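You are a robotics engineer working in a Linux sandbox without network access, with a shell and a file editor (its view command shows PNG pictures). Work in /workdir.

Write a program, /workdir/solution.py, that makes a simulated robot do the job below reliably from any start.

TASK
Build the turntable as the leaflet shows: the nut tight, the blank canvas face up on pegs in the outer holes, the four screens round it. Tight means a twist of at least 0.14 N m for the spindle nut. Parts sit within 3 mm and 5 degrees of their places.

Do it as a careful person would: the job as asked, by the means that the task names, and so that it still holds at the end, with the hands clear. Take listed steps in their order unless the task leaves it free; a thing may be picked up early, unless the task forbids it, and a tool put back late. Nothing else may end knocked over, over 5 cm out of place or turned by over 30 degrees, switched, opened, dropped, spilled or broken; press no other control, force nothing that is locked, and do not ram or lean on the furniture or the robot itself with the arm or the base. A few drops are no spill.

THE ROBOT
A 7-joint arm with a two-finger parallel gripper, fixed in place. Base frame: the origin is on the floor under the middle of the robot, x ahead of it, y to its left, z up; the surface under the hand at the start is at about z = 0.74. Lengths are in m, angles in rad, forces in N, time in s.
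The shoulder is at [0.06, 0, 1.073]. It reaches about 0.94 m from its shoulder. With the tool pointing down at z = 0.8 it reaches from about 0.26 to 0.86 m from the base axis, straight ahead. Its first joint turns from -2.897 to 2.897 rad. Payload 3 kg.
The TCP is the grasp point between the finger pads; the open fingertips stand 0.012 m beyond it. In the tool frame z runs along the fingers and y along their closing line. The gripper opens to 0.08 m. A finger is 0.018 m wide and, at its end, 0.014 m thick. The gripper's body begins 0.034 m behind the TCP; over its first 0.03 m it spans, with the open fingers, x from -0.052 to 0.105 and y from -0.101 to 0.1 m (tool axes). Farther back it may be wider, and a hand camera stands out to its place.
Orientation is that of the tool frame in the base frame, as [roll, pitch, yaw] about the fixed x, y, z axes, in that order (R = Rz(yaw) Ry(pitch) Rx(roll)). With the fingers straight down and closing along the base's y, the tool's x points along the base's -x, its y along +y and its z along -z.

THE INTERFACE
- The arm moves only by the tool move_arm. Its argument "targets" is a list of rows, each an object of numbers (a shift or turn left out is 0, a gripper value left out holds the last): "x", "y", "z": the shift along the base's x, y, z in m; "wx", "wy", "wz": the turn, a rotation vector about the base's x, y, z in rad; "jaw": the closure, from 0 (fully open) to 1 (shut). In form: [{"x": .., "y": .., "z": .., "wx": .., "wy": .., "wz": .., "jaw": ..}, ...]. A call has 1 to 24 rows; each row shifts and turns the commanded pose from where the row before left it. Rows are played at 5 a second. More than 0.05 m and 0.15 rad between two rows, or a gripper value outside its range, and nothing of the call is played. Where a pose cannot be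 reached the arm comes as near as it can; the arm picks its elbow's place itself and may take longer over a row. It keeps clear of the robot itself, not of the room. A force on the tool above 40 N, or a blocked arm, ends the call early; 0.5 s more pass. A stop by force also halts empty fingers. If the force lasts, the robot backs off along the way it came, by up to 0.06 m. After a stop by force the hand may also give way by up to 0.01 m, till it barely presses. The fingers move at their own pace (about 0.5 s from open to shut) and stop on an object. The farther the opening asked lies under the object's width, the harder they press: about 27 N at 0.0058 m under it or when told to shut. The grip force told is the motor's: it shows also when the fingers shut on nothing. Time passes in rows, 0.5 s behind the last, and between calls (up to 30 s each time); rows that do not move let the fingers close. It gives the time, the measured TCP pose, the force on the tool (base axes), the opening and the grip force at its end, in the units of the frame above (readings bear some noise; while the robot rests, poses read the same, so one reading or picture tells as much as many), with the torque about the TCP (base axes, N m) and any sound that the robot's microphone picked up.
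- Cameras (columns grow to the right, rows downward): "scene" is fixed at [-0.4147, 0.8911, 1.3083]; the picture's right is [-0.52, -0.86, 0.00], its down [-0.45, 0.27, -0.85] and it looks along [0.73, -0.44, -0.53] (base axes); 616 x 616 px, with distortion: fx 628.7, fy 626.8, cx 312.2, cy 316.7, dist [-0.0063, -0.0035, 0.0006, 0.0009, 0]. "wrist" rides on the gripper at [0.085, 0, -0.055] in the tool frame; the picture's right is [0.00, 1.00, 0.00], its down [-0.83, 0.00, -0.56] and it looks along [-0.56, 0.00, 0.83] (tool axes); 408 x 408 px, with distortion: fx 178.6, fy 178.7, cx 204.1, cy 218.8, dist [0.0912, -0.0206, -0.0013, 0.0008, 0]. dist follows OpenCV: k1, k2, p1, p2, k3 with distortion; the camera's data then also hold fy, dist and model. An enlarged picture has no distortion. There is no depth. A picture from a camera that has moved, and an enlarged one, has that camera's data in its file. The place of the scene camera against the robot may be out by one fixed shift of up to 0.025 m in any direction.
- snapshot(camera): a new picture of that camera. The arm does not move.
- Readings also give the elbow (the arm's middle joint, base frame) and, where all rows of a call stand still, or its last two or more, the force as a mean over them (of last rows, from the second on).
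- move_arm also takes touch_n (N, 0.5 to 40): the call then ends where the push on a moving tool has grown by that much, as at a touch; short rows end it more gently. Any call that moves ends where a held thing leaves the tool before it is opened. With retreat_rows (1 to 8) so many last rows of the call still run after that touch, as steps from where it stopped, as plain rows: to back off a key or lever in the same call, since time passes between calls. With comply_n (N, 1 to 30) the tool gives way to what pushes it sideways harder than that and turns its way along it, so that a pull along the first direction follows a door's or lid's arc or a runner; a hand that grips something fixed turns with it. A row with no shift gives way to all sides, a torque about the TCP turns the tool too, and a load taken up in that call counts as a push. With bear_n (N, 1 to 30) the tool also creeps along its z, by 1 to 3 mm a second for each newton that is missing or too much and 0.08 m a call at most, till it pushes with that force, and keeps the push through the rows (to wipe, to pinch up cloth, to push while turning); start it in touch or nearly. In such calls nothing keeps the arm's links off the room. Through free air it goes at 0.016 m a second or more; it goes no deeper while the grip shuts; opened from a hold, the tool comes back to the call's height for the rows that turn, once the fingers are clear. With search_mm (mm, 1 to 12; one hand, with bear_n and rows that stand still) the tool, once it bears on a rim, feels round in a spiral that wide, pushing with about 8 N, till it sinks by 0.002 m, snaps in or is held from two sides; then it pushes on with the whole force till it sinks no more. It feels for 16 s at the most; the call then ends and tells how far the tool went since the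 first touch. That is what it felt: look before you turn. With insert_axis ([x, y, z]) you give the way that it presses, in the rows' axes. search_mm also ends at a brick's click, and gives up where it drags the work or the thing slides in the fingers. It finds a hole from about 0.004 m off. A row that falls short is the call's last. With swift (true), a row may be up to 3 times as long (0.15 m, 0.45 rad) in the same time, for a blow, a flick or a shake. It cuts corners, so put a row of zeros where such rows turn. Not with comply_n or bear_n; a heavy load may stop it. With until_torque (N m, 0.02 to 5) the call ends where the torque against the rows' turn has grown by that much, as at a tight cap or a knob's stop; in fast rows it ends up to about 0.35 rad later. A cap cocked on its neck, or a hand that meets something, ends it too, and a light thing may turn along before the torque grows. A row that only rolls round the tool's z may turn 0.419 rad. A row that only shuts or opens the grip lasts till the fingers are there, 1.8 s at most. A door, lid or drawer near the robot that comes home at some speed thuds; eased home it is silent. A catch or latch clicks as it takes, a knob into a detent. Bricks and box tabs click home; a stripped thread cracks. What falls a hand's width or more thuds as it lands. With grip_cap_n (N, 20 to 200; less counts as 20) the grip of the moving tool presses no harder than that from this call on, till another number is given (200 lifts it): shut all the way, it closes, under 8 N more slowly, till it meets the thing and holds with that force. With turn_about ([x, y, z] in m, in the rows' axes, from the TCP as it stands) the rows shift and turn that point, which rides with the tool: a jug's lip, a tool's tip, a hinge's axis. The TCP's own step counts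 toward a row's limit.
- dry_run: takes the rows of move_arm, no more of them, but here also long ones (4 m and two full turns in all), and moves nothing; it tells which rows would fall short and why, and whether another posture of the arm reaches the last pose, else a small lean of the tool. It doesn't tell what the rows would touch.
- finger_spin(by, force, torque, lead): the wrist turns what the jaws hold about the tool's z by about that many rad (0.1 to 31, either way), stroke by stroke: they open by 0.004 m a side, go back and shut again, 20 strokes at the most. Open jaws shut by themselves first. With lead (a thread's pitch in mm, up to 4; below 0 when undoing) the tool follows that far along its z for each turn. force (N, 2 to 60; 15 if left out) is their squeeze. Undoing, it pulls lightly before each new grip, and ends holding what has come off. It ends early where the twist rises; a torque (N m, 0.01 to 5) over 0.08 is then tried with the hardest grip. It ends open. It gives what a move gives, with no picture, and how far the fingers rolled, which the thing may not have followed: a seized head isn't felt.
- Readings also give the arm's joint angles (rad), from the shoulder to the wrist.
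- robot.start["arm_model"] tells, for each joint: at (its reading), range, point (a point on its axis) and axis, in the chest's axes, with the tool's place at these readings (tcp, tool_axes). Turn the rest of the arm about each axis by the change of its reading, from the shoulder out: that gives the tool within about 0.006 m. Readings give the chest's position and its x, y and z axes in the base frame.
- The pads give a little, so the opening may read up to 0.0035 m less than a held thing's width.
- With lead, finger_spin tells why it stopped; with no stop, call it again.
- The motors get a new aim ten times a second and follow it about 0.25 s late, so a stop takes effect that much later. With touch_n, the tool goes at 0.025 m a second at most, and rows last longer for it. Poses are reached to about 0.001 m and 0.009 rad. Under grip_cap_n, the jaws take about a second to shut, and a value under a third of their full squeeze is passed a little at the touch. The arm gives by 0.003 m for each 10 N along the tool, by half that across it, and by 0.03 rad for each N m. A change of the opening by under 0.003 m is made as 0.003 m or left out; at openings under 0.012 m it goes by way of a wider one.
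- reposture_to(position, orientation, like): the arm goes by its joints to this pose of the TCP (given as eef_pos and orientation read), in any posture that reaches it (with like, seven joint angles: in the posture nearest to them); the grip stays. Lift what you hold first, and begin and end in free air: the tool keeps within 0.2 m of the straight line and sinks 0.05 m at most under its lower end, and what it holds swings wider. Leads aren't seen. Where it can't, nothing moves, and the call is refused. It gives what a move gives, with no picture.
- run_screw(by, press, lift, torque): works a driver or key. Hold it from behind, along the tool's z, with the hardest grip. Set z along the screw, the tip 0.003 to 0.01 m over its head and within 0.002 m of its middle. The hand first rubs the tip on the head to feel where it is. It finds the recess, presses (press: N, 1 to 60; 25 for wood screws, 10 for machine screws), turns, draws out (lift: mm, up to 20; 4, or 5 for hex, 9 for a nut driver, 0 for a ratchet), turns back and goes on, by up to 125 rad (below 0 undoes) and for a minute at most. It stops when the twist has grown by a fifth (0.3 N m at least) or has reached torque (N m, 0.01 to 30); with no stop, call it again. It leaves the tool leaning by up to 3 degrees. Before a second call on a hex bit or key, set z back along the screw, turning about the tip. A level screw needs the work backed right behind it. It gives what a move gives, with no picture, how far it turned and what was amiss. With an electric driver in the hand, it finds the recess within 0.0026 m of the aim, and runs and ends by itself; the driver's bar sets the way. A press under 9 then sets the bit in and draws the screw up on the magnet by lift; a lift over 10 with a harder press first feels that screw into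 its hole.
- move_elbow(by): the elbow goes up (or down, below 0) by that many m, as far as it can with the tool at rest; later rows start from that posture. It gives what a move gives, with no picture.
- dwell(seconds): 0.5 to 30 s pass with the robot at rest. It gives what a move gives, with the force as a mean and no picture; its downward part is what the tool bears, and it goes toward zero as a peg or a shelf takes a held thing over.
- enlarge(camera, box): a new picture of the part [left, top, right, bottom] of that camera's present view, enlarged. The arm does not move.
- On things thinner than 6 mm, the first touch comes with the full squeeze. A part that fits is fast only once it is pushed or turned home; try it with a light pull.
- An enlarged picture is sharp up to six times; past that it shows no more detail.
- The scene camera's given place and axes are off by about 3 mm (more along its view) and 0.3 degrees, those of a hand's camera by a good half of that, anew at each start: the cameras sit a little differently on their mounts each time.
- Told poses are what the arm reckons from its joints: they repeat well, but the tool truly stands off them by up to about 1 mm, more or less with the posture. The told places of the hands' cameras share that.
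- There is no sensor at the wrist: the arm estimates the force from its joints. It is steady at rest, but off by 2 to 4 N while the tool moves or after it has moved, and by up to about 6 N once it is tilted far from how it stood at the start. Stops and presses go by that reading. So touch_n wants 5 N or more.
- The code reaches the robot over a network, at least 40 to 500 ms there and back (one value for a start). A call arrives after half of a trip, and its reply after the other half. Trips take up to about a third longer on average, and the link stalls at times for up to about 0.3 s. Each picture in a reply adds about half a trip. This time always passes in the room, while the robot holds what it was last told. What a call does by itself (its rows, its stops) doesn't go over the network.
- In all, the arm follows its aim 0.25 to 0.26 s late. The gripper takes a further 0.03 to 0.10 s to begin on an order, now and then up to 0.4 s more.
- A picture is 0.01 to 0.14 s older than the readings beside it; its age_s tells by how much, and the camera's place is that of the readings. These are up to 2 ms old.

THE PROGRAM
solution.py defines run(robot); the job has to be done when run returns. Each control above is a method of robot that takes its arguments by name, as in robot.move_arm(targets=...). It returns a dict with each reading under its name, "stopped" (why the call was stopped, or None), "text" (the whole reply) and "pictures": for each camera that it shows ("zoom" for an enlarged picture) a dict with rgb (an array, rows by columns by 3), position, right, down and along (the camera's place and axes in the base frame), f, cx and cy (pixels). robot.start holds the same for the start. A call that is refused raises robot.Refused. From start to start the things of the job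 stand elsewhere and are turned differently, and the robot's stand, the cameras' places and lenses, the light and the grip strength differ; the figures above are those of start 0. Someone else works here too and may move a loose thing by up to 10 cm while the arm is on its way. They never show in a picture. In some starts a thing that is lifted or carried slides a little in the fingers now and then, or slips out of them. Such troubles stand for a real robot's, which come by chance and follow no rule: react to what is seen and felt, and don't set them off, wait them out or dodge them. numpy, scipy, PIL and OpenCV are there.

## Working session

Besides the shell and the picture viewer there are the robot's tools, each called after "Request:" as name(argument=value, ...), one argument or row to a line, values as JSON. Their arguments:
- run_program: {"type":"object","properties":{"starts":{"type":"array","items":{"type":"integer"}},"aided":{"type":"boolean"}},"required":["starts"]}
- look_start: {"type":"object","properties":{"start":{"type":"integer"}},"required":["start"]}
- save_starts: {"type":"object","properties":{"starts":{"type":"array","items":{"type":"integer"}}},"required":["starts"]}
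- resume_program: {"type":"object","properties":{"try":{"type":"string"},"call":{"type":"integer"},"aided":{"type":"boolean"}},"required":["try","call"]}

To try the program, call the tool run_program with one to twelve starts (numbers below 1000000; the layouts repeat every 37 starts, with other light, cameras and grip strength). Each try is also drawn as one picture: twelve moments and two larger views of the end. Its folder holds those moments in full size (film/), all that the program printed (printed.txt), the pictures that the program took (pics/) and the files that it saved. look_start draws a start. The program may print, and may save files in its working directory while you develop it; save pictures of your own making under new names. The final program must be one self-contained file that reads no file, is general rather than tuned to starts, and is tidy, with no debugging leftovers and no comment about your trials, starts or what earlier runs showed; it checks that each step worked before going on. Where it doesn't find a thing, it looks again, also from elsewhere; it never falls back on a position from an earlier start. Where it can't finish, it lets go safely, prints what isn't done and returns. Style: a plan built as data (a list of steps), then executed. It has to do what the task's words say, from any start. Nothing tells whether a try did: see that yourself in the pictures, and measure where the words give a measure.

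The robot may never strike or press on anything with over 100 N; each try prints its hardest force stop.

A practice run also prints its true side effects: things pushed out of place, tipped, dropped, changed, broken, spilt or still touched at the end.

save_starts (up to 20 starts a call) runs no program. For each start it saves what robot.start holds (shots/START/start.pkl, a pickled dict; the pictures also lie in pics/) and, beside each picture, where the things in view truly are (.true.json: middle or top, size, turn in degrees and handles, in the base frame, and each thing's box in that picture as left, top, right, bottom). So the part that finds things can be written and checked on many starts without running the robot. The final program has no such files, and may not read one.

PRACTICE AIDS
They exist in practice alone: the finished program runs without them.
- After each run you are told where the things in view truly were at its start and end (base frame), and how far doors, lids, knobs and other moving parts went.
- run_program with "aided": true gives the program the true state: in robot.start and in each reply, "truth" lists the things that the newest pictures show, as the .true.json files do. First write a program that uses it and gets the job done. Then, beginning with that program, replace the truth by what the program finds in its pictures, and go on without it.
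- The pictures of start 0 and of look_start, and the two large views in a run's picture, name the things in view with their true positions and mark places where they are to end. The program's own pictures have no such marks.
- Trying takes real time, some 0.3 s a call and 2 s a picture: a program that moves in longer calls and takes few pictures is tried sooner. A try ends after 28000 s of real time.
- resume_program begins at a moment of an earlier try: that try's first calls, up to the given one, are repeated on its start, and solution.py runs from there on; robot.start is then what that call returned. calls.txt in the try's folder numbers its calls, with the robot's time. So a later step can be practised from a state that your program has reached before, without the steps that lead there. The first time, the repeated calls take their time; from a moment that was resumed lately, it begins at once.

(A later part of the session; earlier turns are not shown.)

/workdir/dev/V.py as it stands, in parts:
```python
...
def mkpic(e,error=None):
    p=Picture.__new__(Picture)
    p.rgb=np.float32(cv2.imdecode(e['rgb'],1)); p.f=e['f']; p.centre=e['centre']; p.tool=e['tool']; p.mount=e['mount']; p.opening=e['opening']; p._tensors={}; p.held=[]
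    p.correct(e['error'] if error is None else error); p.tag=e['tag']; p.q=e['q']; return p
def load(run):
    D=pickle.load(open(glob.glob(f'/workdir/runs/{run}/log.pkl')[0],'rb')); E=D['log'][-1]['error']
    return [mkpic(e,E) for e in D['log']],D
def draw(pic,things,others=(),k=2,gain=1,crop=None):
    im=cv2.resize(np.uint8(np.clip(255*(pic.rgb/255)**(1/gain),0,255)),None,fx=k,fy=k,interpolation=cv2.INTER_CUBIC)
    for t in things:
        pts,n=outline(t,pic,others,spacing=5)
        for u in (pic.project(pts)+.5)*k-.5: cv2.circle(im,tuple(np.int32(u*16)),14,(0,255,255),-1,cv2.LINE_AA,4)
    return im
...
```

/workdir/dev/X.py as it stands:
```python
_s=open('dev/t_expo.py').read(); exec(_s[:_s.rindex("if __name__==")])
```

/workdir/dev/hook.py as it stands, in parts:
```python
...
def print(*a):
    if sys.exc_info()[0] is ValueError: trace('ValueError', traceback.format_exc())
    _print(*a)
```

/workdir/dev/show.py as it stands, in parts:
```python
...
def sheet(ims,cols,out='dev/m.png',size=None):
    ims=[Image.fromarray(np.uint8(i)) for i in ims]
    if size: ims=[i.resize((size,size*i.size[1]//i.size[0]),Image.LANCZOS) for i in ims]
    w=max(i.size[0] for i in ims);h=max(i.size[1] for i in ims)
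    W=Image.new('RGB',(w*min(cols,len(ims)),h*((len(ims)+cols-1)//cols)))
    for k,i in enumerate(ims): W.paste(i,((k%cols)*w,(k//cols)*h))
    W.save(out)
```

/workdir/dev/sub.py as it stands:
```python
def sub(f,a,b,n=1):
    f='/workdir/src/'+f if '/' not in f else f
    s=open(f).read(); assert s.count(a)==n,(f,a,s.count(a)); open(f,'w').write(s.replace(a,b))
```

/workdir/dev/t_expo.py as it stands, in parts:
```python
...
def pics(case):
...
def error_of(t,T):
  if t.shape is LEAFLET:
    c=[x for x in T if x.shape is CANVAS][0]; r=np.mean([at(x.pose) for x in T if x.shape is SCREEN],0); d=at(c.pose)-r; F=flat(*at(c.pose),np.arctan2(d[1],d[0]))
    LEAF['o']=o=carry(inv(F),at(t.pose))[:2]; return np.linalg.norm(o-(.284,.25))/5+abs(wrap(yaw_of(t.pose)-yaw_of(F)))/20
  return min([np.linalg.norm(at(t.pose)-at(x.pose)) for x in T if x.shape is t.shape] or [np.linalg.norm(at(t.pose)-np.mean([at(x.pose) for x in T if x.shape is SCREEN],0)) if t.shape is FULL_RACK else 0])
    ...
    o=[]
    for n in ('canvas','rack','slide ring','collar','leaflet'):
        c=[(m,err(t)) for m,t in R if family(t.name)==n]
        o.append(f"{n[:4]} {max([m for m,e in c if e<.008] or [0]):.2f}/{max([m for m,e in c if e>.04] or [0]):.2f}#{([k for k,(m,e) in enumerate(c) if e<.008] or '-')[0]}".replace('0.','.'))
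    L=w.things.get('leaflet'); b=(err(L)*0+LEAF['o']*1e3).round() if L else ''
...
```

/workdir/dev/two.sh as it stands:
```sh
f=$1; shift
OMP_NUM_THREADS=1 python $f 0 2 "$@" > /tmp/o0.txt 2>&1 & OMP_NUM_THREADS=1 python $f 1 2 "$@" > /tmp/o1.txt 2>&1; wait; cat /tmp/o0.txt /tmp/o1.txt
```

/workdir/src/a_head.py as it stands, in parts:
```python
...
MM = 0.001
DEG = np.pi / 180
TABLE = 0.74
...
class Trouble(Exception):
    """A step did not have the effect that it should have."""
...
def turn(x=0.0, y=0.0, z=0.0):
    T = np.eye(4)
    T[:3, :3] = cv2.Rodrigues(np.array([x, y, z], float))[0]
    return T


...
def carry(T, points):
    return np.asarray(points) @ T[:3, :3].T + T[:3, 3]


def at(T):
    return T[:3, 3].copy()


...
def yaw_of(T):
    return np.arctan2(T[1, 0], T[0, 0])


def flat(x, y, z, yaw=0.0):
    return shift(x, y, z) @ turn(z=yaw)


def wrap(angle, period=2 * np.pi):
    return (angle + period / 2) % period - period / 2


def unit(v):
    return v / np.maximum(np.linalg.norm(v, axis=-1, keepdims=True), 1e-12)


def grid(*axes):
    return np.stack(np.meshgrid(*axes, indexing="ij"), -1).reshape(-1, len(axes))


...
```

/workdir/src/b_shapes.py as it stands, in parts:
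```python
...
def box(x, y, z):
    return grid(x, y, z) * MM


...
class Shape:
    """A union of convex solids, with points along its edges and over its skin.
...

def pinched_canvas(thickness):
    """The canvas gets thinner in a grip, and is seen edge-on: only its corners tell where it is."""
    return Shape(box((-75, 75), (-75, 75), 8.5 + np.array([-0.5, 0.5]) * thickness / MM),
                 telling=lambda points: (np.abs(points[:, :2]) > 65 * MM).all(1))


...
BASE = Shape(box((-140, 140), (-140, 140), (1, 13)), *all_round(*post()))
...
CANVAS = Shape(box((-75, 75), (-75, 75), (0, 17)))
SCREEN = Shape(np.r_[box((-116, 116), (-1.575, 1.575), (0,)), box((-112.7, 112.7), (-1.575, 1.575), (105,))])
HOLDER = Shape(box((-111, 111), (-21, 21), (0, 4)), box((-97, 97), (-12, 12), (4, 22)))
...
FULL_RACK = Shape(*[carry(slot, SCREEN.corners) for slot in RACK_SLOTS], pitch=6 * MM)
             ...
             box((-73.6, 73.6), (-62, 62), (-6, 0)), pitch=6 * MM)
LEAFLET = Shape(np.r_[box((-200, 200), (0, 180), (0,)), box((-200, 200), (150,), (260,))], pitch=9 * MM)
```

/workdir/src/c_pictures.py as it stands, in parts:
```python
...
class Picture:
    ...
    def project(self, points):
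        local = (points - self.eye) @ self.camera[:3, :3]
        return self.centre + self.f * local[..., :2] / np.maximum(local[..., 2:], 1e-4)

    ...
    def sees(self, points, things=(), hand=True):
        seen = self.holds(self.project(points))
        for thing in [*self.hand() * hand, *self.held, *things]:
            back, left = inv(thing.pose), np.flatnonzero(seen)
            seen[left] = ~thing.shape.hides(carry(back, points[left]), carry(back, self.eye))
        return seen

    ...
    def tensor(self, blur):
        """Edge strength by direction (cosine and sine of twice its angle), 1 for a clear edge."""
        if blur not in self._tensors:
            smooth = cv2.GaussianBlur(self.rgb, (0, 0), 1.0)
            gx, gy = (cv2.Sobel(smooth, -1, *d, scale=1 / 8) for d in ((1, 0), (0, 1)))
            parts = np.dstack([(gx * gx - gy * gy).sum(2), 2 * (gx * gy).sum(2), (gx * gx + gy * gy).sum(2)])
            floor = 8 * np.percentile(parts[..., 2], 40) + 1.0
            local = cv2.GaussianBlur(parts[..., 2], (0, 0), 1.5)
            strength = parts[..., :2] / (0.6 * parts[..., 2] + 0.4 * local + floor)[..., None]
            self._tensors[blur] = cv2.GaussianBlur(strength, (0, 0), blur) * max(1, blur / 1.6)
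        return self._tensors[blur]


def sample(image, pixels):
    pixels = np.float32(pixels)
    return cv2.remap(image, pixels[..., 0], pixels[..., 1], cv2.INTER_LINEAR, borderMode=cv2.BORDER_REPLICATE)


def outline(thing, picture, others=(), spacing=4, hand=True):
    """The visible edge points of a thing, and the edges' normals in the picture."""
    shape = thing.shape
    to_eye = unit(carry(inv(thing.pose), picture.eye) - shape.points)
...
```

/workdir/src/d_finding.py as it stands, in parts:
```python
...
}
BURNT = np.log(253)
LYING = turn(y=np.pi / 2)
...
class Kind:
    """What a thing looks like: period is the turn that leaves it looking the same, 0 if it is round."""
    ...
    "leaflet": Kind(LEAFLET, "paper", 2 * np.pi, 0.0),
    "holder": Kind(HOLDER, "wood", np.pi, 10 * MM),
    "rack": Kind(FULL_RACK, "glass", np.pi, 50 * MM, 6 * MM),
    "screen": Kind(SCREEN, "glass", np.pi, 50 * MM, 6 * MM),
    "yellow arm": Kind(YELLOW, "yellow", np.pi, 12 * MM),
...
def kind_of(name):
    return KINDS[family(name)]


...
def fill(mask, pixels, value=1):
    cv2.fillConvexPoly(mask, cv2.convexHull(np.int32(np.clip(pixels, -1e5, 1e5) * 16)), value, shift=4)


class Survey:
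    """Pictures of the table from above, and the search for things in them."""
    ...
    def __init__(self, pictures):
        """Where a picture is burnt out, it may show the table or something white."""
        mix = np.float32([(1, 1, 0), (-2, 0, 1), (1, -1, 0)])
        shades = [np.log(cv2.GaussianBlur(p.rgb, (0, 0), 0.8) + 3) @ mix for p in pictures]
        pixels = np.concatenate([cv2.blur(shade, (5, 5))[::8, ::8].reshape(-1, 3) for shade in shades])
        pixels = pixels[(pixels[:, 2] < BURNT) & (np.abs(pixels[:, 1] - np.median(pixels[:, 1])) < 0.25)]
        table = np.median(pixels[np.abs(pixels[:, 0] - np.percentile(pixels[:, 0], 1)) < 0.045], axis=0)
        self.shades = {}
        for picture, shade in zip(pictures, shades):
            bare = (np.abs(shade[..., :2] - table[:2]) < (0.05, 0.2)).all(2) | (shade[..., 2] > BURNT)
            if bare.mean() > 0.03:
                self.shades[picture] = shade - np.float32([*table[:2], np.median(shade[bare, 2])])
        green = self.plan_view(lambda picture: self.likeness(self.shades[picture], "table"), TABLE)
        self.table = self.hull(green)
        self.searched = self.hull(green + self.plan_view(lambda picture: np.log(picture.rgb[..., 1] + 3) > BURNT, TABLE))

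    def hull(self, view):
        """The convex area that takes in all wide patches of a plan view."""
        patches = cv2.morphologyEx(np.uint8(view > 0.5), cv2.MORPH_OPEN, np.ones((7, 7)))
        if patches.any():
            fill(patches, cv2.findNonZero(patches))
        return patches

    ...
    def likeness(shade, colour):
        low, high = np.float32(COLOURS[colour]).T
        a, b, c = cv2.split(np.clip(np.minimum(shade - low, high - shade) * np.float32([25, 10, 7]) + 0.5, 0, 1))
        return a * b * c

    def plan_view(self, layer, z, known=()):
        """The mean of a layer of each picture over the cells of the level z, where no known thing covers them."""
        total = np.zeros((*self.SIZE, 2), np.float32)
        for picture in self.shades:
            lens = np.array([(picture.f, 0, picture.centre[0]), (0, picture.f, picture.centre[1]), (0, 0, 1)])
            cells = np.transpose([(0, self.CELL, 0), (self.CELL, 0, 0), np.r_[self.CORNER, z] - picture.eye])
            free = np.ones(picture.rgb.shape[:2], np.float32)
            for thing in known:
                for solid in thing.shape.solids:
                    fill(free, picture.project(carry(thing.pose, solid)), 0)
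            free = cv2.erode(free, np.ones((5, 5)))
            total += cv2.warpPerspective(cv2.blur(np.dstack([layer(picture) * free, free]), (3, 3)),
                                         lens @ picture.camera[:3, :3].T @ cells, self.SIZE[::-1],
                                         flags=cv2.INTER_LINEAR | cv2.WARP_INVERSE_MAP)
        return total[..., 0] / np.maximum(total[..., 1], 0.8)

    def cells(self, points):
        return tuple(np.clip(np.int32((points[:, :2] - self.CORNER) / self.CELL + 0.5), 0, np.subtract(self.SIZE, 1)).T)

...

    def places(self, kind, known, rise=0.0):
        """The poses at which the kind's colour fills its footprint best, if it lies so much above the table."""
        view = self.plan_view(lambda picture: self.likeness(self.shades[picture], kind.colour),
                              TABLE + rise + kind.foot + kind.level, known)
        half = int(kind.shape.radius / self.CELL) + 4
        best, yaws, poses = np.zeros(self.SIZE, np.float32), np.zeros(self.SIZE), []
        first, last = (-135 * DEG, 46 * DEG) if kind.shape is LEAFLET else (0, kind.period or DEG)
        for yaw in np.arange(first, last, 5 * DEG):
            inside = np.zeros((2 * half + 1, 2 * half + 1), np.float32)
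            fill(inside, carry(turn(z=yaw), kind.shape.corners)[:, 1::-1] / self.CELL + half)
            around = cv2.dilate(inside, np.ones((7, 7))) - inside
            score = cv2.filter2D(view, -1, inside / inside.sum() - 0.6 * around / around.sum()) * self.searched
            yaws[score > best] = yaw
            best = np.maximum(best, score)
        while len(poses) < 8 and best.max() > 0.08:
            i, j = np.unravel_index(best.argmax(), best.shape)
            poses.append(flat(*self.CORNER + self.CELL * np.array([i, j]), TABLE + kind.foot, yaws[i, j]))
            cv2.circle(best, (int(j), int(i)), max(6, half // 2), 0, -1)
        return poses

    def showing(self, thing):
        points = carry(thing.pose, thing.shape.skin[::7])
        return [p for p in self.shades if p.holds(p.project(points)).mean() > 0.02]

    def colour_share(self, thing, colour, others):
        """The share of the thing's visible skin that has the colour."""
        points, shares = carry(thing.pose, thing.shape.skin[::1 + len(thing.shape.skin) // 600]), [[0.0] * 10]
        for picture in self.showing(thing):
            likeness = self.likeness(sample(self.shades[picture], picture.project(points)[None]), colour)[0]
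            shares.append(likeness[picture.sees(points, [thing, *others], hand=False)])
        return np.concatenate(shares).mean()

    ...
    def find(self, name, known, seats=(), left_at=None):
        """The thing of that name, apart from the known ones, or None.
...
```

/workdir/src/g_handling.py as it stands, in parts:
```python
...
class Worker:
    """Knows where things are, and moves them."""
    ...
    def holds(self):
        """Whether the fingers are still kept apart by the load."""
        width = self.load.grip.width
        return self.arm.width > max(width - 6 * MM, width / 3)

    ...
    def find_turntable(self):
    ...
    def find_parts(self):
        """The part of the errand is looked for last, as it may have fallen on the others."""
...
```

View /workdir/dev/m.png

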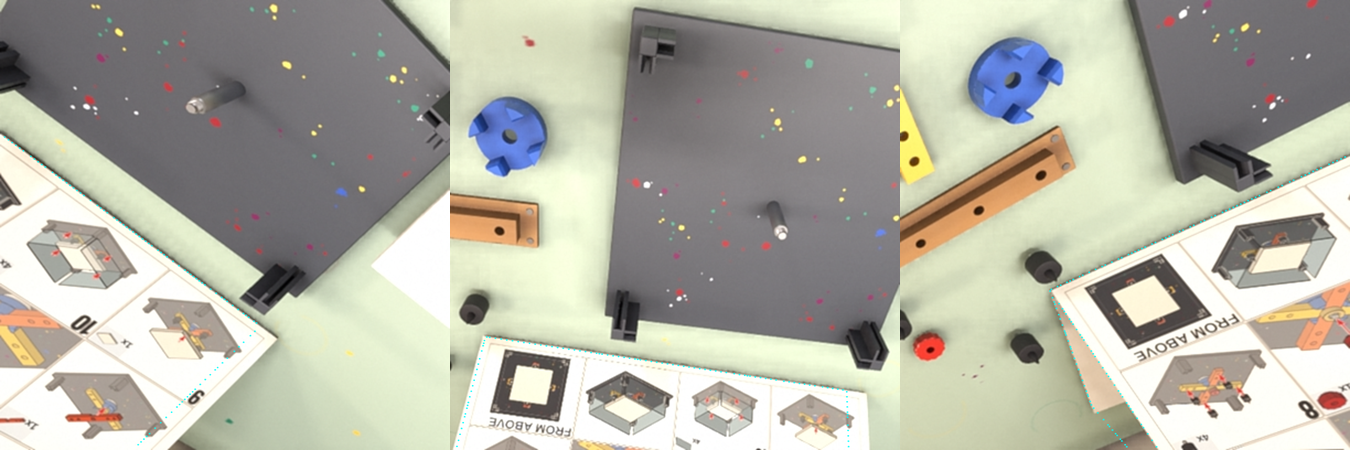

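```bash
cd /workdir; cat > /tmp/t_leaf.py <<'E'
exec(open('dev/X.py').read())
from scipy.optimize import minimize
ims=[]
for st in (10,292,222):
    P,T=pics(f'{st}:0:1'); s=Survey(P); L=s.find('leaflet',[t for t in T if t.shape in (BASE,CANVAS)])
    D=pickle.load(open(f'runs/042_start{st}/log.pkl','rb')); W=[mkpic(D['log'][n]) for t,w in D['views'] for n in t[1::2]+w[:1]]
    def segs(v):
        x,y,yaw,w,tilt,h,d=v; F=L.pose@flat(x*MM,y*MM,0,yaw*.003); c,s_=np.cos(tilt*DEG/4),np.sin(tilt*DEG/4)
        S=[((-w,0,0),(w,0,0)),((-w,h*c,h*s_),(w,h*c,h*s_))]+[((k*w,0,0),(k*w,h*c,h*s_)) for k in(-1,1)]+[((k*w,0,0),(k*w,d,0)) for k in(-1,1)]
        return F,[carry(F,np.linspace(a,b,60)*MM) for a,b in S]
    def score(v,blur):
        t=0
        for pts in segs(v)[1]:
            for p in W:
                px=p.project(pts); a=unit(px[-1]-px[0]); ok=p.holds(px)
                if ok.any(): t+=(sample(p.tensor(blur),px[None])[0][ok]@[a[1]**2-a[0]**2,-2*a[0]*a[1]]).sum()
        return -t
    best=[]
    for x0 in (-10,0,10):
        v=np.array([x0,0,0,210,240,300,120.])
        for blur in (4,2,1): r=minimize(lambda u:score(np.r_[u,120],blur),v[:6],method='Nelder-Mead',options=dict(initial_simplex=v[:6]+np.r_[np.zeros((1,6)),np.eye(6)*blur],maxfev=300)); v[:6]=r.x
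        best.append((r.fun,v))
    f,v=min(best,key=lambda r:r[0]); print(st,f,v.round(1),v[4]/4)
    F=segs(v)[0]@turn(x=v[4]/4*DEG); g=grid(np.arange(-240,240,.8),np.arange(330,-30,-.8),0)*MM; pts=carry(F,g)
    p=max(W[3::4],key=lambda p:p.sees(pts[::97]).sum()); im=sample(p.rgb,p.project(pts).reshape(600,450,2))
    for p in W:
        if p.f>300 and p.holds(p.project(pts)).mean()>.15: px=p.project(pts).reshape(600,450,2); im[p.holds(px)]=sample(p.rgb,px)[p.holds(px)]
    im=np.uint8(im.transpose(1,0,2)).copy()
    for x in range(-200,201,50):
        for y in range(0,301,50): cv2.circle(im,(int((x+240)/.8),int((330-y)/.8)),2,(0,0,255),-1)
    ims.append(im)
cv2.imwrite('dev/m.png',np.hstack(ims)[...,::-1])
E
OMP_NUM_THREADS=1 python /tmp/t_leaf.py
```

```text
10 -1430.8461271598392 [-11.2   0.3   0.4 211.6 246.6 303.7 120. ] 61.64247273937352
292 -1541.0055876338295 [  0.1   1.7  -4.4 210.4 251.8 302.9 120. ] 62.95380364837921
222 -1291.9738842508473 [ -3.2   0.8  -0.9 213.1 243.9 303.8 120. ] 60.97924481790239
```

View /workdir/dev/m.png

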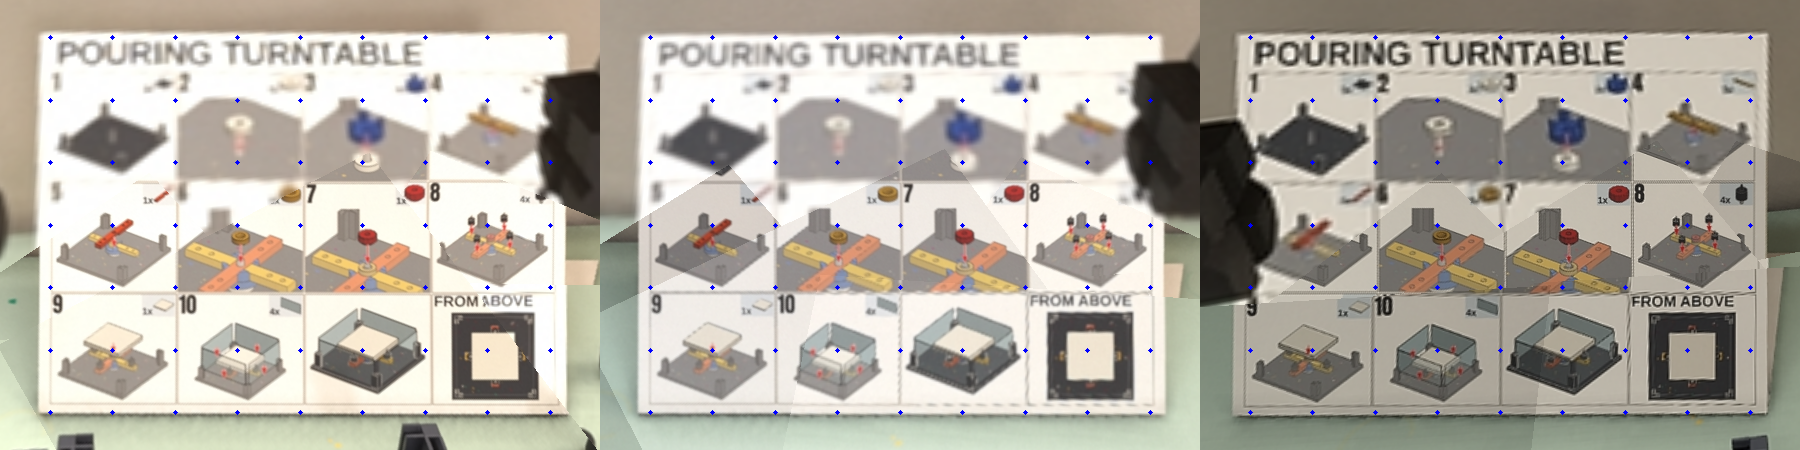

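```bash
cd /workdir; PYTHONPATH=dev python - <<'E'
from sub import sub
sub('b_shapes.py','''LEAFLET = Shape(np.r_[box((-200, 200), (0, 180), (0,)), box((-200, 200), (150,), (260,))], pitch=9 * MM)''',
'''LEAFLET = leaflet()''')
sub('b_shapes.py','''def pinched_canvas(''','''def leaflet():
    """The leaning board, with the frames of its pictures."""
    frames = [((-203, 0), (7, 273)), ((-101.5, 101.5), (7, 273)), ((-203, 203), (96, 185)),
              ((121, 190), (10, 80)), ((137, 174), (27, 64))]
    return Shape(np.r_[box((-211, 211), (0, 145), (0,)), box((-211, 211), (142.2,), (267.5,))], pitch=9 * MM,
                 marks=[carry(turn(x=62 * DEG), box(x, y, (0, 0.02))) for x, y in frames])


def pinched_canvas(''')
sub('c_pictures.py','''        return self._tensors[blur]
''','''        return self._tensors[blur]

    def level_tensor(self):
        """The same for the directions that the edges would have on a level plane."""
        strength = self.tensor(1.0) @ np.complex64([1, 1j])
        across, (x, y) = np.sqrt(strength), np.float32((np.arange(len(self.rgb))[:, None] - self.centre) / self.f).T
        normals = np.dstack([across.real, across.imag, -across.real * x - across.imag * y[:, None]])
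        doubled = (normals @ np.complex64(self.camera[0, :3] + 1j * self.camera[1, :3])) ** 2
        doubled *= np.abs(strength) / (np.abs(doubled) + 1e-9)
        return np.dstack([doubled.real, doubled.imag])
''')
s=open('src/d_finding.py').read()
a=s.index("    def plan_view("); b=s.index("    def cells(self, points)")
s=s[:a]+'''    def plan_view(self, layers, z, known=()):
        """The means of each picture's layers over the cells of the level z, where no known thing covers them."""
        total = 0
        for picture in self.shades:
            lens = np.array([(picture.f, 0, picture.centre[0]), (0, picture.f, picture.centre[1]), (0, 0, 1)])
            cells = np.transpose([(0, self.CELL, 0), (self.CELL, 0, 0), np.r_[self.CORNER, z] - picture.eye])
            free = np.ones(picture.rgb.shape[:2], np.float32)
            for thing in known:
                for solid in thing.shape.solids:
                    fill(free, picture.project(carry(thing.pose, solid)), 0)
            free = cv2.erode(free, np.ones((5, 5)))
            total += cv2.warpPerspective(cv2.blur(cv2.merge([free, *[layer * free for layer in layers(picture)]]), (3, 3)),
                                         lens @ picture.camera[:3, :3].T @ cells, self.SIZE[::-1],
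                                         flags=cv2.INTER_LINEAR | cv2.WARP_INVERSE_MAP)
        count, *sums = cv2.split(total)
        return sums / np.maximum(count, 0.8)

'''+s[b:]
a=s.index("    def places("); b=s.index("        while len(poses) < 8")
s=s[:a]+'''    def places(self, kind, known, rise=0.0):
        """The poses that suit the kind's colour and its level edges best, if it lies so much above the table."""
        view, *edges = self.plan_view(lambda p: (self.likeness(self.shades[p], kind.colour), *cv2.split(p.level_tensor())),
                                      TABLE + rise + kind.foot + kind.level, known)
        shape, half = kind.shape, int(kind.shape.radius / self.CELL) + 4
        level = shape.sharp & (np.abs(shape.points[:, 2] - kind.level) < 2.5 * MM) & (np.abs(shape.runs[:, 2]) < 0.1)
        best, yaws, poses = np.zeros(self.SIZE, np.float32), np.zeros(self.SIZE), []
        first, last = (-135 * DEG, 46 * DEG) if shape is LEAFLET else (0, kind.period or DEG)
        for yaw in np.arange(first, last, 5 * DEG):
            inside, lines = (np.zeros((2 * half + 1, 2 * half + 1), number) for number in (np.float32, np.complex64))
            fill(inside, carry(turn(z=yaw), shape.corners)[:, 1::-1] / self.CELL + half)
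            around = cv2.dilate(inside, np.ones((7, 7))) - inside
            points, runs = (carry(turn(z=yaw), vectors[level]) for vectors in (shape.points, shape.runs))
            np.add.at(lines, tuple(np.int32(points[:, :2] / self.CELL + half + 0.5).T), (runs @ (1j, -1, 0)) ** 2 / len(runs))
            outlined = sum(cv2.filter2D(part, -1, cv2.GaussianBlur(kernel, (0, 0), 1.0))
                           for part, kernel in zip(edges, (lines.real, lines.imag)))
            filled, spilt = (cv2.filter2D(view, -1, area / area.sum()).clip(0) for area in (inside, around))
            score = (filled - 0.6 * spilt + LAM * outlined * np.sqrt(filled)) * self.searched
            yaws[score > best] = yaw
            best = np.maximum(best, score)
'''+s[b:]
s=s.replace('''        green = self.plan_view(lambda picture: self.likeness(self.shades[picture], "table"), TABLE)
        self.table = self.hull(green)
        self.searched = self.hull(green + self.plan_view(lambda picture: np.log(picture.rgb[..., 1] + 3) > BURNT, TABLE))
''','''        if not self.shades:
            raise Trouble("the table is not in sight")
        green, burnt = self.plan_view(lambda p: (self.likeness(self.shades[p], "table"), np.log(p.rgb[..., 1] + 3) > BURNT), TABLE)
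        self.table, self.searched = self.hull(green), self.hull(green + burnt)
''').replace('BURNT = np','import os; LAM = float(os.environ.get("LAM", 6))\nBURNT = np')
open('src/d_finding.py','w').write(s)
s=open('dev/t_expo.py').read()
s=s.replace("return np.linalg.norm(o-(.284,.25))/5+abs(wrap(yaw_of(t.pose)-yaw_of(F)))/20","return 0 if 0<o[0]<.45 and .1<o[1]<.35 and abs(wrap(yaw_of(t.pose)-yaw_of(F)))<.03 else .1")
s=s.replace("([k for k,(m,e) in enumerate(c) if e<.008] or '-')[0]","max([(round(m,2),-k,k) for k,(m,e) in enumerate(c) if e<.008] or ['-'])[-1]")
s=s.replace("for n in ('canvas',","for n in ('base','canvas',")
open('dev/t_expo.py','w').write(s)
E
sh dev/two.sh dev/t_expo.py
```

```text
106:0:1    31s base .49/.14#0 canv .43/.20#0 rack .43/.17#5 slid .41/.12#0 coll .63/.06#0 leaf .00/.31#- leaf [296. 251.] tab 0.49 leaflet:100
art106:0:1 32s base .47/.14#0 canv .41/.21#0 rack .42/.17#3 slid .41/.26#0 coll .67/.07#0 leaf .00/.29#- leaf [296. 251.] tab 0.47 leaflet:100
10:0:1     27s base .51/.13#0 canv .57/.21#0 rack .39/.21#0 slid .58/.07#0 coll .76/.03#0 leaf .00/.37#- leaf [289. 261.] tab 0.81 leaflet:100
238:0:1    26s base .45/.13#0 canv .55/.19#0 rack .44/.21#0 slid .61/.14#0 coll .59/.10#0 leaf .00/.35#- leaf [118. 246.] tab 0.85 leaflet:100
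9:0:1      26s base .50/.13#0 canv .56/.25#0 rack .00/.17#- slid .64/.13#0 coll .60/.12#0 leaf .00/.40#- leaf [272. 269.] tab 0.91 leaflet:100 rack:30
213:0:1    25s base .36/.13#0 canv .47/.20#0 rack .34/.16#0 slid .51/.00#0 coll .49/.06#0 leaf .33/.10#0 leaf [249. 257.] tab 0.76
292:0:1    27s base .53/.16#0 canv .58/.22#0 rack .42/.18#1 slid .66/.06#1 coll .70/.02#0 leaf .39/.12#0 leaf [309. 253.] tab 0.81
216:0:1    23s base .43/.14#0 canv .54/.21#0 rack .31/.15#4 slid .67/.00#0 coll .53/.06#0 leaf .41/.23#0 leaf [155. 187.] tab 0.83
242:0:1    25s base .51/.14#0 canv .61/.26#0 rack .39/.10#0 slid .62/.20#0 coll .71/.00#0 leaf .44/.12#0 leaf [123. 250.] tab 0.82
106:1:1    29s base .45/.13#0 canv .38/.21#0 rack .37/.12#0 slid .40/.16#0 coll .61/.01#0 leaf .00/.30#- leaf [295. 252.] tab 0.37 leaflet:100
106:0:1.08 31s base .49/.13#0 canv .40/.27#0 rack .42/.16#4 slid .34/.14#0 coll .63/.08#0 leaf .00/.26#- leaf [296. 252.] tab 0.35 leaflet:100
10:1:1.25  29s base .50/.13#0 canv .46/.17#0 rack .45/.19#0 slid .46/.30#0 coll .66/.02#0 leaf .00/.31#- leaf [289. 260.] tab 0.33 leaflet:100
238:1:1.25 28s base .44/.13#0 canv .52/.20#0 rack .43/.11#1 slid .50/.08#0 coll .62/.02#0 leaf .00/.34#- leaf [117. 246.] tab 0.79 leaflet:100
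9:1:1.25   27s base .50/.15#0 canv .50/.23#0 rack .47/.12#0 slid .46/.11#0 coll .31/.14#0 leaf .00/.34#- leaf [271. 269.] tab 0.80 leaflet:100
213:1:1.3  27s base .38/.11#0 canv .31/.14#0 rack .35/.15#0 slid .27/.07#0 coll .52/.02#0 leaf .00/.23#- leaf [252. 259.] tab 0.59 leaflet:100
292:1:1.3  29s base .51/.13#0 canv .54/.27#0 rack .41/.22#0 slid .39/.13#0 coll .74/.03#0 leaf .32/.14#0 leaf [308. 253.] tab 0.49
222:0:1    29s base .48/.16#0 canv .57/.21#0 rack .39/.06#0 slid .69/.06#0 coll .79/.03#0 leaf .00/.38#- leaf [157. 262.] tab 0.82 leaflet:100
233:0:1    25s base .49/.12#0 canv .54/.21#0 rack .33/.14#0 slid .65/.04#0 coll .80/.04#0 leaf .00/.41#- leaf [228. 260.] tab 0.76 leaflet:100
```

```bash
cd /workdir; PYTHONPATH=dev python - <<'E'
from sub import sub
sub('d_finding.py','Kind(FULL_RACK, "glass", np.pi, 50 * MM','Kind(FULL_RACK, "glass", np.pi, 105 * MM')
sub('d_finding.py','Kind(SCREEN, "glass", np.pi, 50 * MM','Kind(SCREEN, "glass", np.pi, 105 * MM')
sub('d_finding.py','Kind(HOLDER, "wood", np.pi, 10 * MM','Kind(HOLDER, "wood", np.pi, 4 * MM')
s=open('dev/t_expo.py').read()
s=s.replace("yaw_of(F)))<.03","yaw_of(F)))<.2").replace("for n in ('base','canvas','rack','slide ring','collar','leaflet')","for n in ('rack','holder','yellow arm','orange arm','hub','nut','peg')")
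open('dev/t_expo.py','w').write(s)
E
sh dev/two.sh dev/t_expo.py
```

```text
106:0:1    31s rack .43/.18#0 hold .55/.00#0 yell .58/.28#0 oran .54/.29#0 hub .55/.00#0 nut .51/.00#0 peg .53/.19#3 leaf [296. 251.] tab 0.49
art106:0:1 31s rack .42/.18#0 hold .54/.00#0 yell .61/.29#0 oran .57/.28#0 hub .52/.00#0 nut .54/.00#0 peg .53/.27#3 leaf [296. 251.] tab 0.47
10:0:1     27s rack .41/.19#0 hold .59/.00#0 yell .66/.28#0 oran .64/.27#0 hub .56/.00#0 nut .56/.02#0 peg .59/.09#2 leaf [289. 261.] tab 0.81
238:0:1    28s rack .44/.15#0 hold .57/.00#0 yell .56/.25#0 oran .52/.25#0 hub .55/.00#0 nut .57/.03#0 peg .57/.11#1 leaf [118. 246.] tab 0.85
9:0:1      26s rack .43/.20#0 hold .56/.00#0 yell .49/.20#0 oran .67/.34#0 hub .56/.00#0 nut .60/.02#0 peg .60/.12#0 leaf [272. 269.] tab 0.91
213:0:1    26s rack .36/.22#0 hold .48/.00#0 yell .55/.22#0 oran .49/.24#0 hub .40/.00#0 nut .51/.02#0 peg .46/.07#1 leaf [249. 257.] tab 0.76
292:0:1    27s rack .41/.20#0 hold .56/.00#0 yell .67/.32#0 oran .70/.36#0 hub .60/.00#0 nut .68/.02#0 peg .61/.24#1 leaf [309. 253.] tab 0.81
216:0:1    24s rack .31/.19#0 hold .48/.00#0 yell .61/.21#0 oran .26/.14#0 hub .51/.00#0 nut .57/.02#1 peg .54/.13#0 leaf [155. 187.] tab 0.83
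242:0:1    24s rack .42/.21#0 hold .61/.00#0 yell .71/.30#0 oran .59/.30#0 hub .50/.00#0 nut .66/.00#0 peg .60/.14#1 leaf [123. 250.] tab 0.82
106:1:1    29s rack .41/.19#0 hold .54/.00#0 yell .59/.24#0 oran .56/.27#0 hub .57/.00#0 nut .55/.00#0 peg .51/.19#2 leaf [295. 252.] tab 0.37
106:0:1.08 31s rack .40/.17#0 hold .54/.00#0 yell .56/.27#0 oran .49/.25#0 hub .53/.00#0 nut .50/.00#0 peg .53/.25#3 leaf [296. 252.] tab 0.35
10:1:1.25  30s rack .45/.22#0 hold .61/.00#0 yell .62/.25#0 oran .44/.17#0 hub .61/.00#0 nut .52/.02#0 peg .56/.23#0 leaf [289. 260.] tab 0.33
238:1:1.25 29s rack .43/.18#0 hold .57/.00#0 yell .56/.25#0 oran .56/.26#0 hub .54/.00#0 nut .55/.03#0 peg .51/.07#1 leaf [117. 246.] tab 0.79
9:1:1.25   29s rack .47/.25#0 hold .61/.00#0 yell .48/.18#0 oran .62/.28#0 hub .60/.00#0 nut .61/.00#0 peg .60/.07#0 leaf [271. 269.] tab 0.80
213:1:1.3  28s rack .36/.16#5 hold .48/.00#0 yell .42/.20#0 oran .51/.24#0 hub .46/.00#0 nut .40/.02#0 peg .49/.11#0 leaf [252. 259.] tab 0.59
292:1:1.3  30s rack .41/.12#0 hold .61/.00#0 yell .64/.28#0 oran .63/.31#0 hub .64/.00#0 nut .52/.02#0 peg .60/.23#2 leaf [308. 253.] tab 0.49
222:0:1    28s rack .41/.20#0 hold .59/.00#0 yell .73/.30#0 oran .69/.34#0 hub .56/.00#0 nut .68/.04#0 peg .60/.08#2 leaf [157. 262.] tab 0.82
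233:0:1    25s rack .35/.17#0 hold .56/.00#0 yell .58/.25#0 oran .70/.37#0 hub .59/.00#0 nut .67/.02#0 peg .59/.08#2 leaf [228. 260.] tab 0.76
```

```bash
cd /workdir; PYTHONPATH=dev python - <<'E'
from sub import sub
sub('d_finding.py','import os; LAM = float(os.environ.get("LAM", 6))\n','')
sub('d_finding.py','LAM * outlined','6 * outlined')
E
cat /tmp/t_later.py; cat dev/t_stray.py
```

```text
exec(open('dev/t_stray.py').read().split("if __name__")[0])
NM={'turntable base':'base','brass collar':'collar','spindle nut':'nut','canvas peg':'peg','blank canvas':'canvas','splash screen':'screen'}
orig=Survey.settle; R=[]
def settle(self,guesses,known):
    r=orig(self,guesses,known); R.append(r); return r
Survey.settle=settle
for run in sys.argv[1:]:
    D=pickle.load(open(f'runs/{run}/log.pkl','rb')); S=surveys(D)
    if len(S)<2: continue
    r=S[1]; s=Survey([mkpic(D['log'][n]) for n in r]); TT={}
    for n in r:
        for t in D['log'][n].get('truth') or []: TT[(t['name'],tuple(np.round(t['centre'],2)))]=t
    T=[]
    for t in TT.values():
        x=true_thing(t); x.name=NM.get(x.name,x.name); x.tilt=t['tilt']; T.append(x)
    base=[x for x in T if x.name=='base'][0]; fixed=[Thing('spindle',SPINDLE,base.pose)]
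    for n in ('leaflet','holder'): fixed.append(s.find(n,[base]+fixed))
    for x in T:
        if x.name in('base','screen','canvas'): continue
        high=at(x.pose)[2]>(.775 if x.shape is PEG else .745) or x.tilt>3
        if not high: continue
        R.clear(); t0=time.time(); others=[y for y in T if y is not x]
        t=s.find(x.name,others+fixed,[x.pose if x.tilt<3 else base.pose@shift(z=.054)],at(x.pose))
        e=lambda t:np.linalg.norm(at(t.pose)-at(x.pose))
        print(run,x.name,at(x.pose).round(3),'tilt',x.tilt,'found',t and round(e(t)*1e3,1),t and t.astray,'true',round(max([m for m,t in R if e(t)<.006] or [0]),2),'false',round(max([m for m,t in R if e(t)>.02 and all(np.linalg.norm(at(t.pose)-at(y.pose))>.018 for y in others if y.shape is t.shape)] or [0]),2),f'{time.time()-t0:.0f}s',flush=True)
exec(open('dev/V.py').read())
def surveys(D):
    L=D['log']; used={n for f in D['fits'] for n in f['pics']}; out=[]; n=4
    while n+24<=len(L):
        if all(abs(L[k]['f']-L[n]['f'])<.1*L[n]['f'] and k not in used for k in range(n,n+24)) and all(np.allclose(L[n]['tool'],L[k]['tool'],atol=2e-3) for k in range(n,n+6)): out.append(range(n,n+24)); n+=24
        else: n+=1
    return out
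if __name__=='__main__':
    D=pickle.load(open('runs/027_start2/log.pkl','rb')); S=surveys(D); print(S)
    w=Worker.__new__(Worker); w.things={}; w.mounted=[]; w.load=None; w.errand='',[]
    for r in S[:3]:
        t0=time.time(); w.survey=Survey([mkpic(D['log'][n]) for n in r]); w.find_turntable(); w.find_parts()
        print(f'{time.time()-t0:.0f}s',' '.join(f"{n}{'(A)'*t.astray}{at(t.pose).round(3)}" for n,t in w.things.items()))
        w.errand='slide ring',[w.things['base'].pose@shift(z=.014)]
    print(list(itertools.islice(w.survey.free_spots(w.others(),np.array([.06,0,1])),3)))
```

```bash
cd /workdir; cp /tmp/t_later.py dev/t_later.py; sed -i 's/^for run in sys.argv\[1:\]:/for run in sys.argv[3:][int(sys.argv[1])::int(sys.argv[2])]:/' dev/t_later.py; sh dev/two.sh dev/t_survey.py '02[6-9]*' '03[2346]*' > /tmp/reg1.txt; awk '{printf "%s %s p%s/%s r%s low %s %s f %s %s", substr($1,10),$2,$5,$7,$9,$11,$12,$14,$15; n=split($0,a,"]"); print a[n]}' /tmp/reg1.txt | paste - - 
```

```text
Still running in the background as job /tmp/bash_jobs.1000/722b56383a7b (pid 8399).
```

```bash
cat /tmp/bash_jobs.1000/722b56383a7b/stdout | sed 's/0\././g'
```

```text
17 27s p.49/.13 r00000003321 low .38 rack f .28 yellow	0 30s p.34/.08 r00000001110 low .38 leafle f .32 orange
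11 27s p.48/.07 r00010001020 low .35 rack f .29 orange	5 31s p.40/.21 r00000002120 low .39 leafle f .32 orange
18 29s p.30/.06 r00000303110 low .35 rack f .26 yellow	31 26s p.36/.28 r00000001210 low .26 orange f .22 canvas
61 31s p.34/.13 r00000000120 low .41 rack f .27 yellow	43 28s p.44/.13 r00000000100 low .39 leafle f .28 orange
63 31s p.45/.08 r00000100200 low .39 rack f .29 orange	65 28s p.41/.07 r00000000200 low .36 leafle f .27 orange
70 30s p.47/.06 r00000000311 low .40 rack f .39 orange	72 28s p.51/.13 r00000002031 low .41 leafle f .30 yellow
74 31s p.38/.08 r00001003110 low .37 leafle f .31 orange	76 27s p.47/.22 r00003000010 low .40 leafle f .29 orange
78 30s p.48/.11 r00000000210 low .31 rack f .29 orange	80 28s p.48/.15 r00000000100 low .37 leafle f .32 orange
82 29s p.48/.09 r00000000010 low .40 leafle f .27 yellow	84 30s p.41/.09 r00001002000 low .31 rack f .27 orange
86 29s p.41/.09 r00000001310 low .27 rack f .30 orange	88 30s p.42/.05 r00001002200 low .35 rack f .36 orange
90 31s p.45/.11 r00000000000 low .42 leafle f .34 orange	92 31s p.28/.06 r00000203110 low .35 rack f .27 orange
95 30s p.39/.06 r00010002110 low .34 leafle f .30 yellow	97 31s p.48/.08 r00003000200 low .38 rack f .30 orange
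99 32s p.13/.09 r0000000410 low .38 rack f .28 orange peg 4:missing	101 30s p.37/.20 r00000001520 low .37 rack f .24 yellow
103 33s p.39/.08 r00000004110 low .39 leafle f .30 orange	105 29s p.40/.16 r00000001210 low .27 orange f .22 canvas
107 31s p.49/.10 r00000000211 low .36 rack f .36 orange	93 32s p.54/.07 r00000004110 low .41 rack f .38 orange
8 27s p.45/.14 r00000000300 low .37 leafle f .32 yellow	10 28s p.47/.09 r00000002100 low .39 leafle f .29 yellow
2 26s p.46/.09 r00050001010 low .36 leafle f .28 orange	11 27s p.49/.12 r00010001010 low .36 rack f .30 orange
30 28s p.39/.10 r00000000000 low .34 leafle f .27 orange	56 32s p.48/.08 r00000000300 low .38 leafle f .36 orange
62 31s p.29/.12 r00000004010 low .38 rack f .26 orange	51 31s p.40/.05 r00000000000 low .30 rack f .36 orange
64 29s p.35/.10 r00000002130 low .38 leafle f .26 orange	66 33s p.32/.06 r00000004000 low .33 leafle f .37 collar
71 30s p.44/.09 r00050001310 low .32 rack f .30 orange	73 29s p.52/.12 r00000001200 low .35 rack f .26 orange
75 28s p.32/.09 r00041001210 low .34 rack f .30 orange	77 27s p.32/.09 r00000205410 low .38 leafle f .29 orange
79 31s p.42/.19 r00000003210 low .36 rack f .34 orange	81 27s p.43/.08 r00001003100 low .39 leafle f .29 orange
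83 31s p.53/.12 r00000002121 low .40 leafle f .34 orange	85 30s p.49/.08 r00010000120 low .33 rack f .32 orange
87 31s p.47/.11 r00000002010 low .45 rack f .34 orange	89 30s p.49/.07 r00000000000 low .30 leafle f .25 yellow
91 30s p.53/.18 r00040003311 low .34 collar f .28 yellow	94 28s p.37/.08 r00010002001 low .38 rack f .30 yellow
96 31s p.37/.17 r00000003321 low .32 rack f .27 orange	98 32s p.37/.18 r00000003121 low .35 rack f .23 canvas
100 31s p.44/.23 r00000000242 low .37 leafle f .32 orange	102 33s p.41/.21 r00002001400 low .29 leafle f .19 orange
104 31s p.41/.10 r00001000100 low .35 leafle f .30 orange	106 37s p.38/.27 r20000003010 low .29 leafle f .29 yellow
45 30s p.42/.08 r00000000010 low .38 rack f .39 collar	
```

```bash
cd /workdir; timeout 560 sh dev/two.sh dev/t_later.py $(grep -l "(A)" runs/03[2346]*/trace.txt | cut -d/ -f2 | head -8) | cut -c5-
```

```text
start106 peg [0.714 0.287 0.752] tilt 90 found 3.4 False true 0.4 false 0.25 4s
start106 peg [0.77  0.277 0.752] tilt 90 found 3.8 False true 0.42 false 0.25 4s
start103 peg [0.69  0.33  0.752] tilt 90 found 3.5 False true 0.37 false 0.16 6s
```

```bash
cd /workdir; cat > dev/t_one.py <<'E'
# usage: t_one.py case=name ... : shows the best candidates of a kind
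exec(open('dev/X.py').read())
orig=Survey.settle; R=[]; ims=[]
def settle(self,guesses,known):
    r=orig(self,guesses,known); R.append((*r,known)); return r
Survey.settle=settle
for a in sys.argv[1:]:
    case,name=a.split('='); R.clear(); P,T=pics(case)
    w=Worker.__new__(Worker); w.things={}; w.mounted=[]; w.load=None; w.errand='',[]; w.left_at=np.zeros(3)
    w.survey=s=Survey(P); w.find_turntable(); w.find_parts()
    for m,t,known in sorted([r for r in R if r[1].name==name],key=lambda r:-r[0])[:2]:
        print(a,f'{m:.2f} colour {s.colour_share(t,kind_of(name).colour,known):.2f}',at(t.pose),f'err {error_of(t,T)*1e3:.0f}')
        V=[p for p in s.showing(t) if p.holds(p.project(at(t.pose)),5)][:3]
        for p in V:
            im=draw(p,[t],known,k=4,gain=1.3); u=p.project(at(t.pose))*4; im=cv2.getRectSubPix(im,(300,300),tuple(map(float,u))); cv2.putText(im,f'{case[-10:]} {m:.2f}',(4,20),0,.6,(255,0,0),2); ims.append(im)
        ims+=[np.zeros((300,300,3),np.uint8)]*(3-len(V))
sheet(ims,6,size=280)
E
OMP_NUM_THREADS=1 python dev/t_one.py '034_start99:0:1=peg 4' '032_start66:0:1=collar' '036_start45:0:1=collar'
```

```text
034_start99:0:1=peg 4 0.13 colour 0.47 [0.5836 0.2882 0.752 ] err 6
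034_start99:0:1=peg 4 0.09 colour 0.49 [0.6981 0.7642 0.752 ] err 319
032_start66:0:1=collar 0.50 colour 0.63 [0.6727 0.1143 0.74  ] err 5
032_start66:0:1=collar 0.37 colour 0.46 [0.4502 0.1385 0.74  ] err 228
036_start45:0:1=collar 0.59 colour 0.75 [0.5357 0.3637 0.74  ] err 3
036_start45:0:1=collar 0.39 colour 0.68 [0.5544 0.0836 0.74  ] err 279
```

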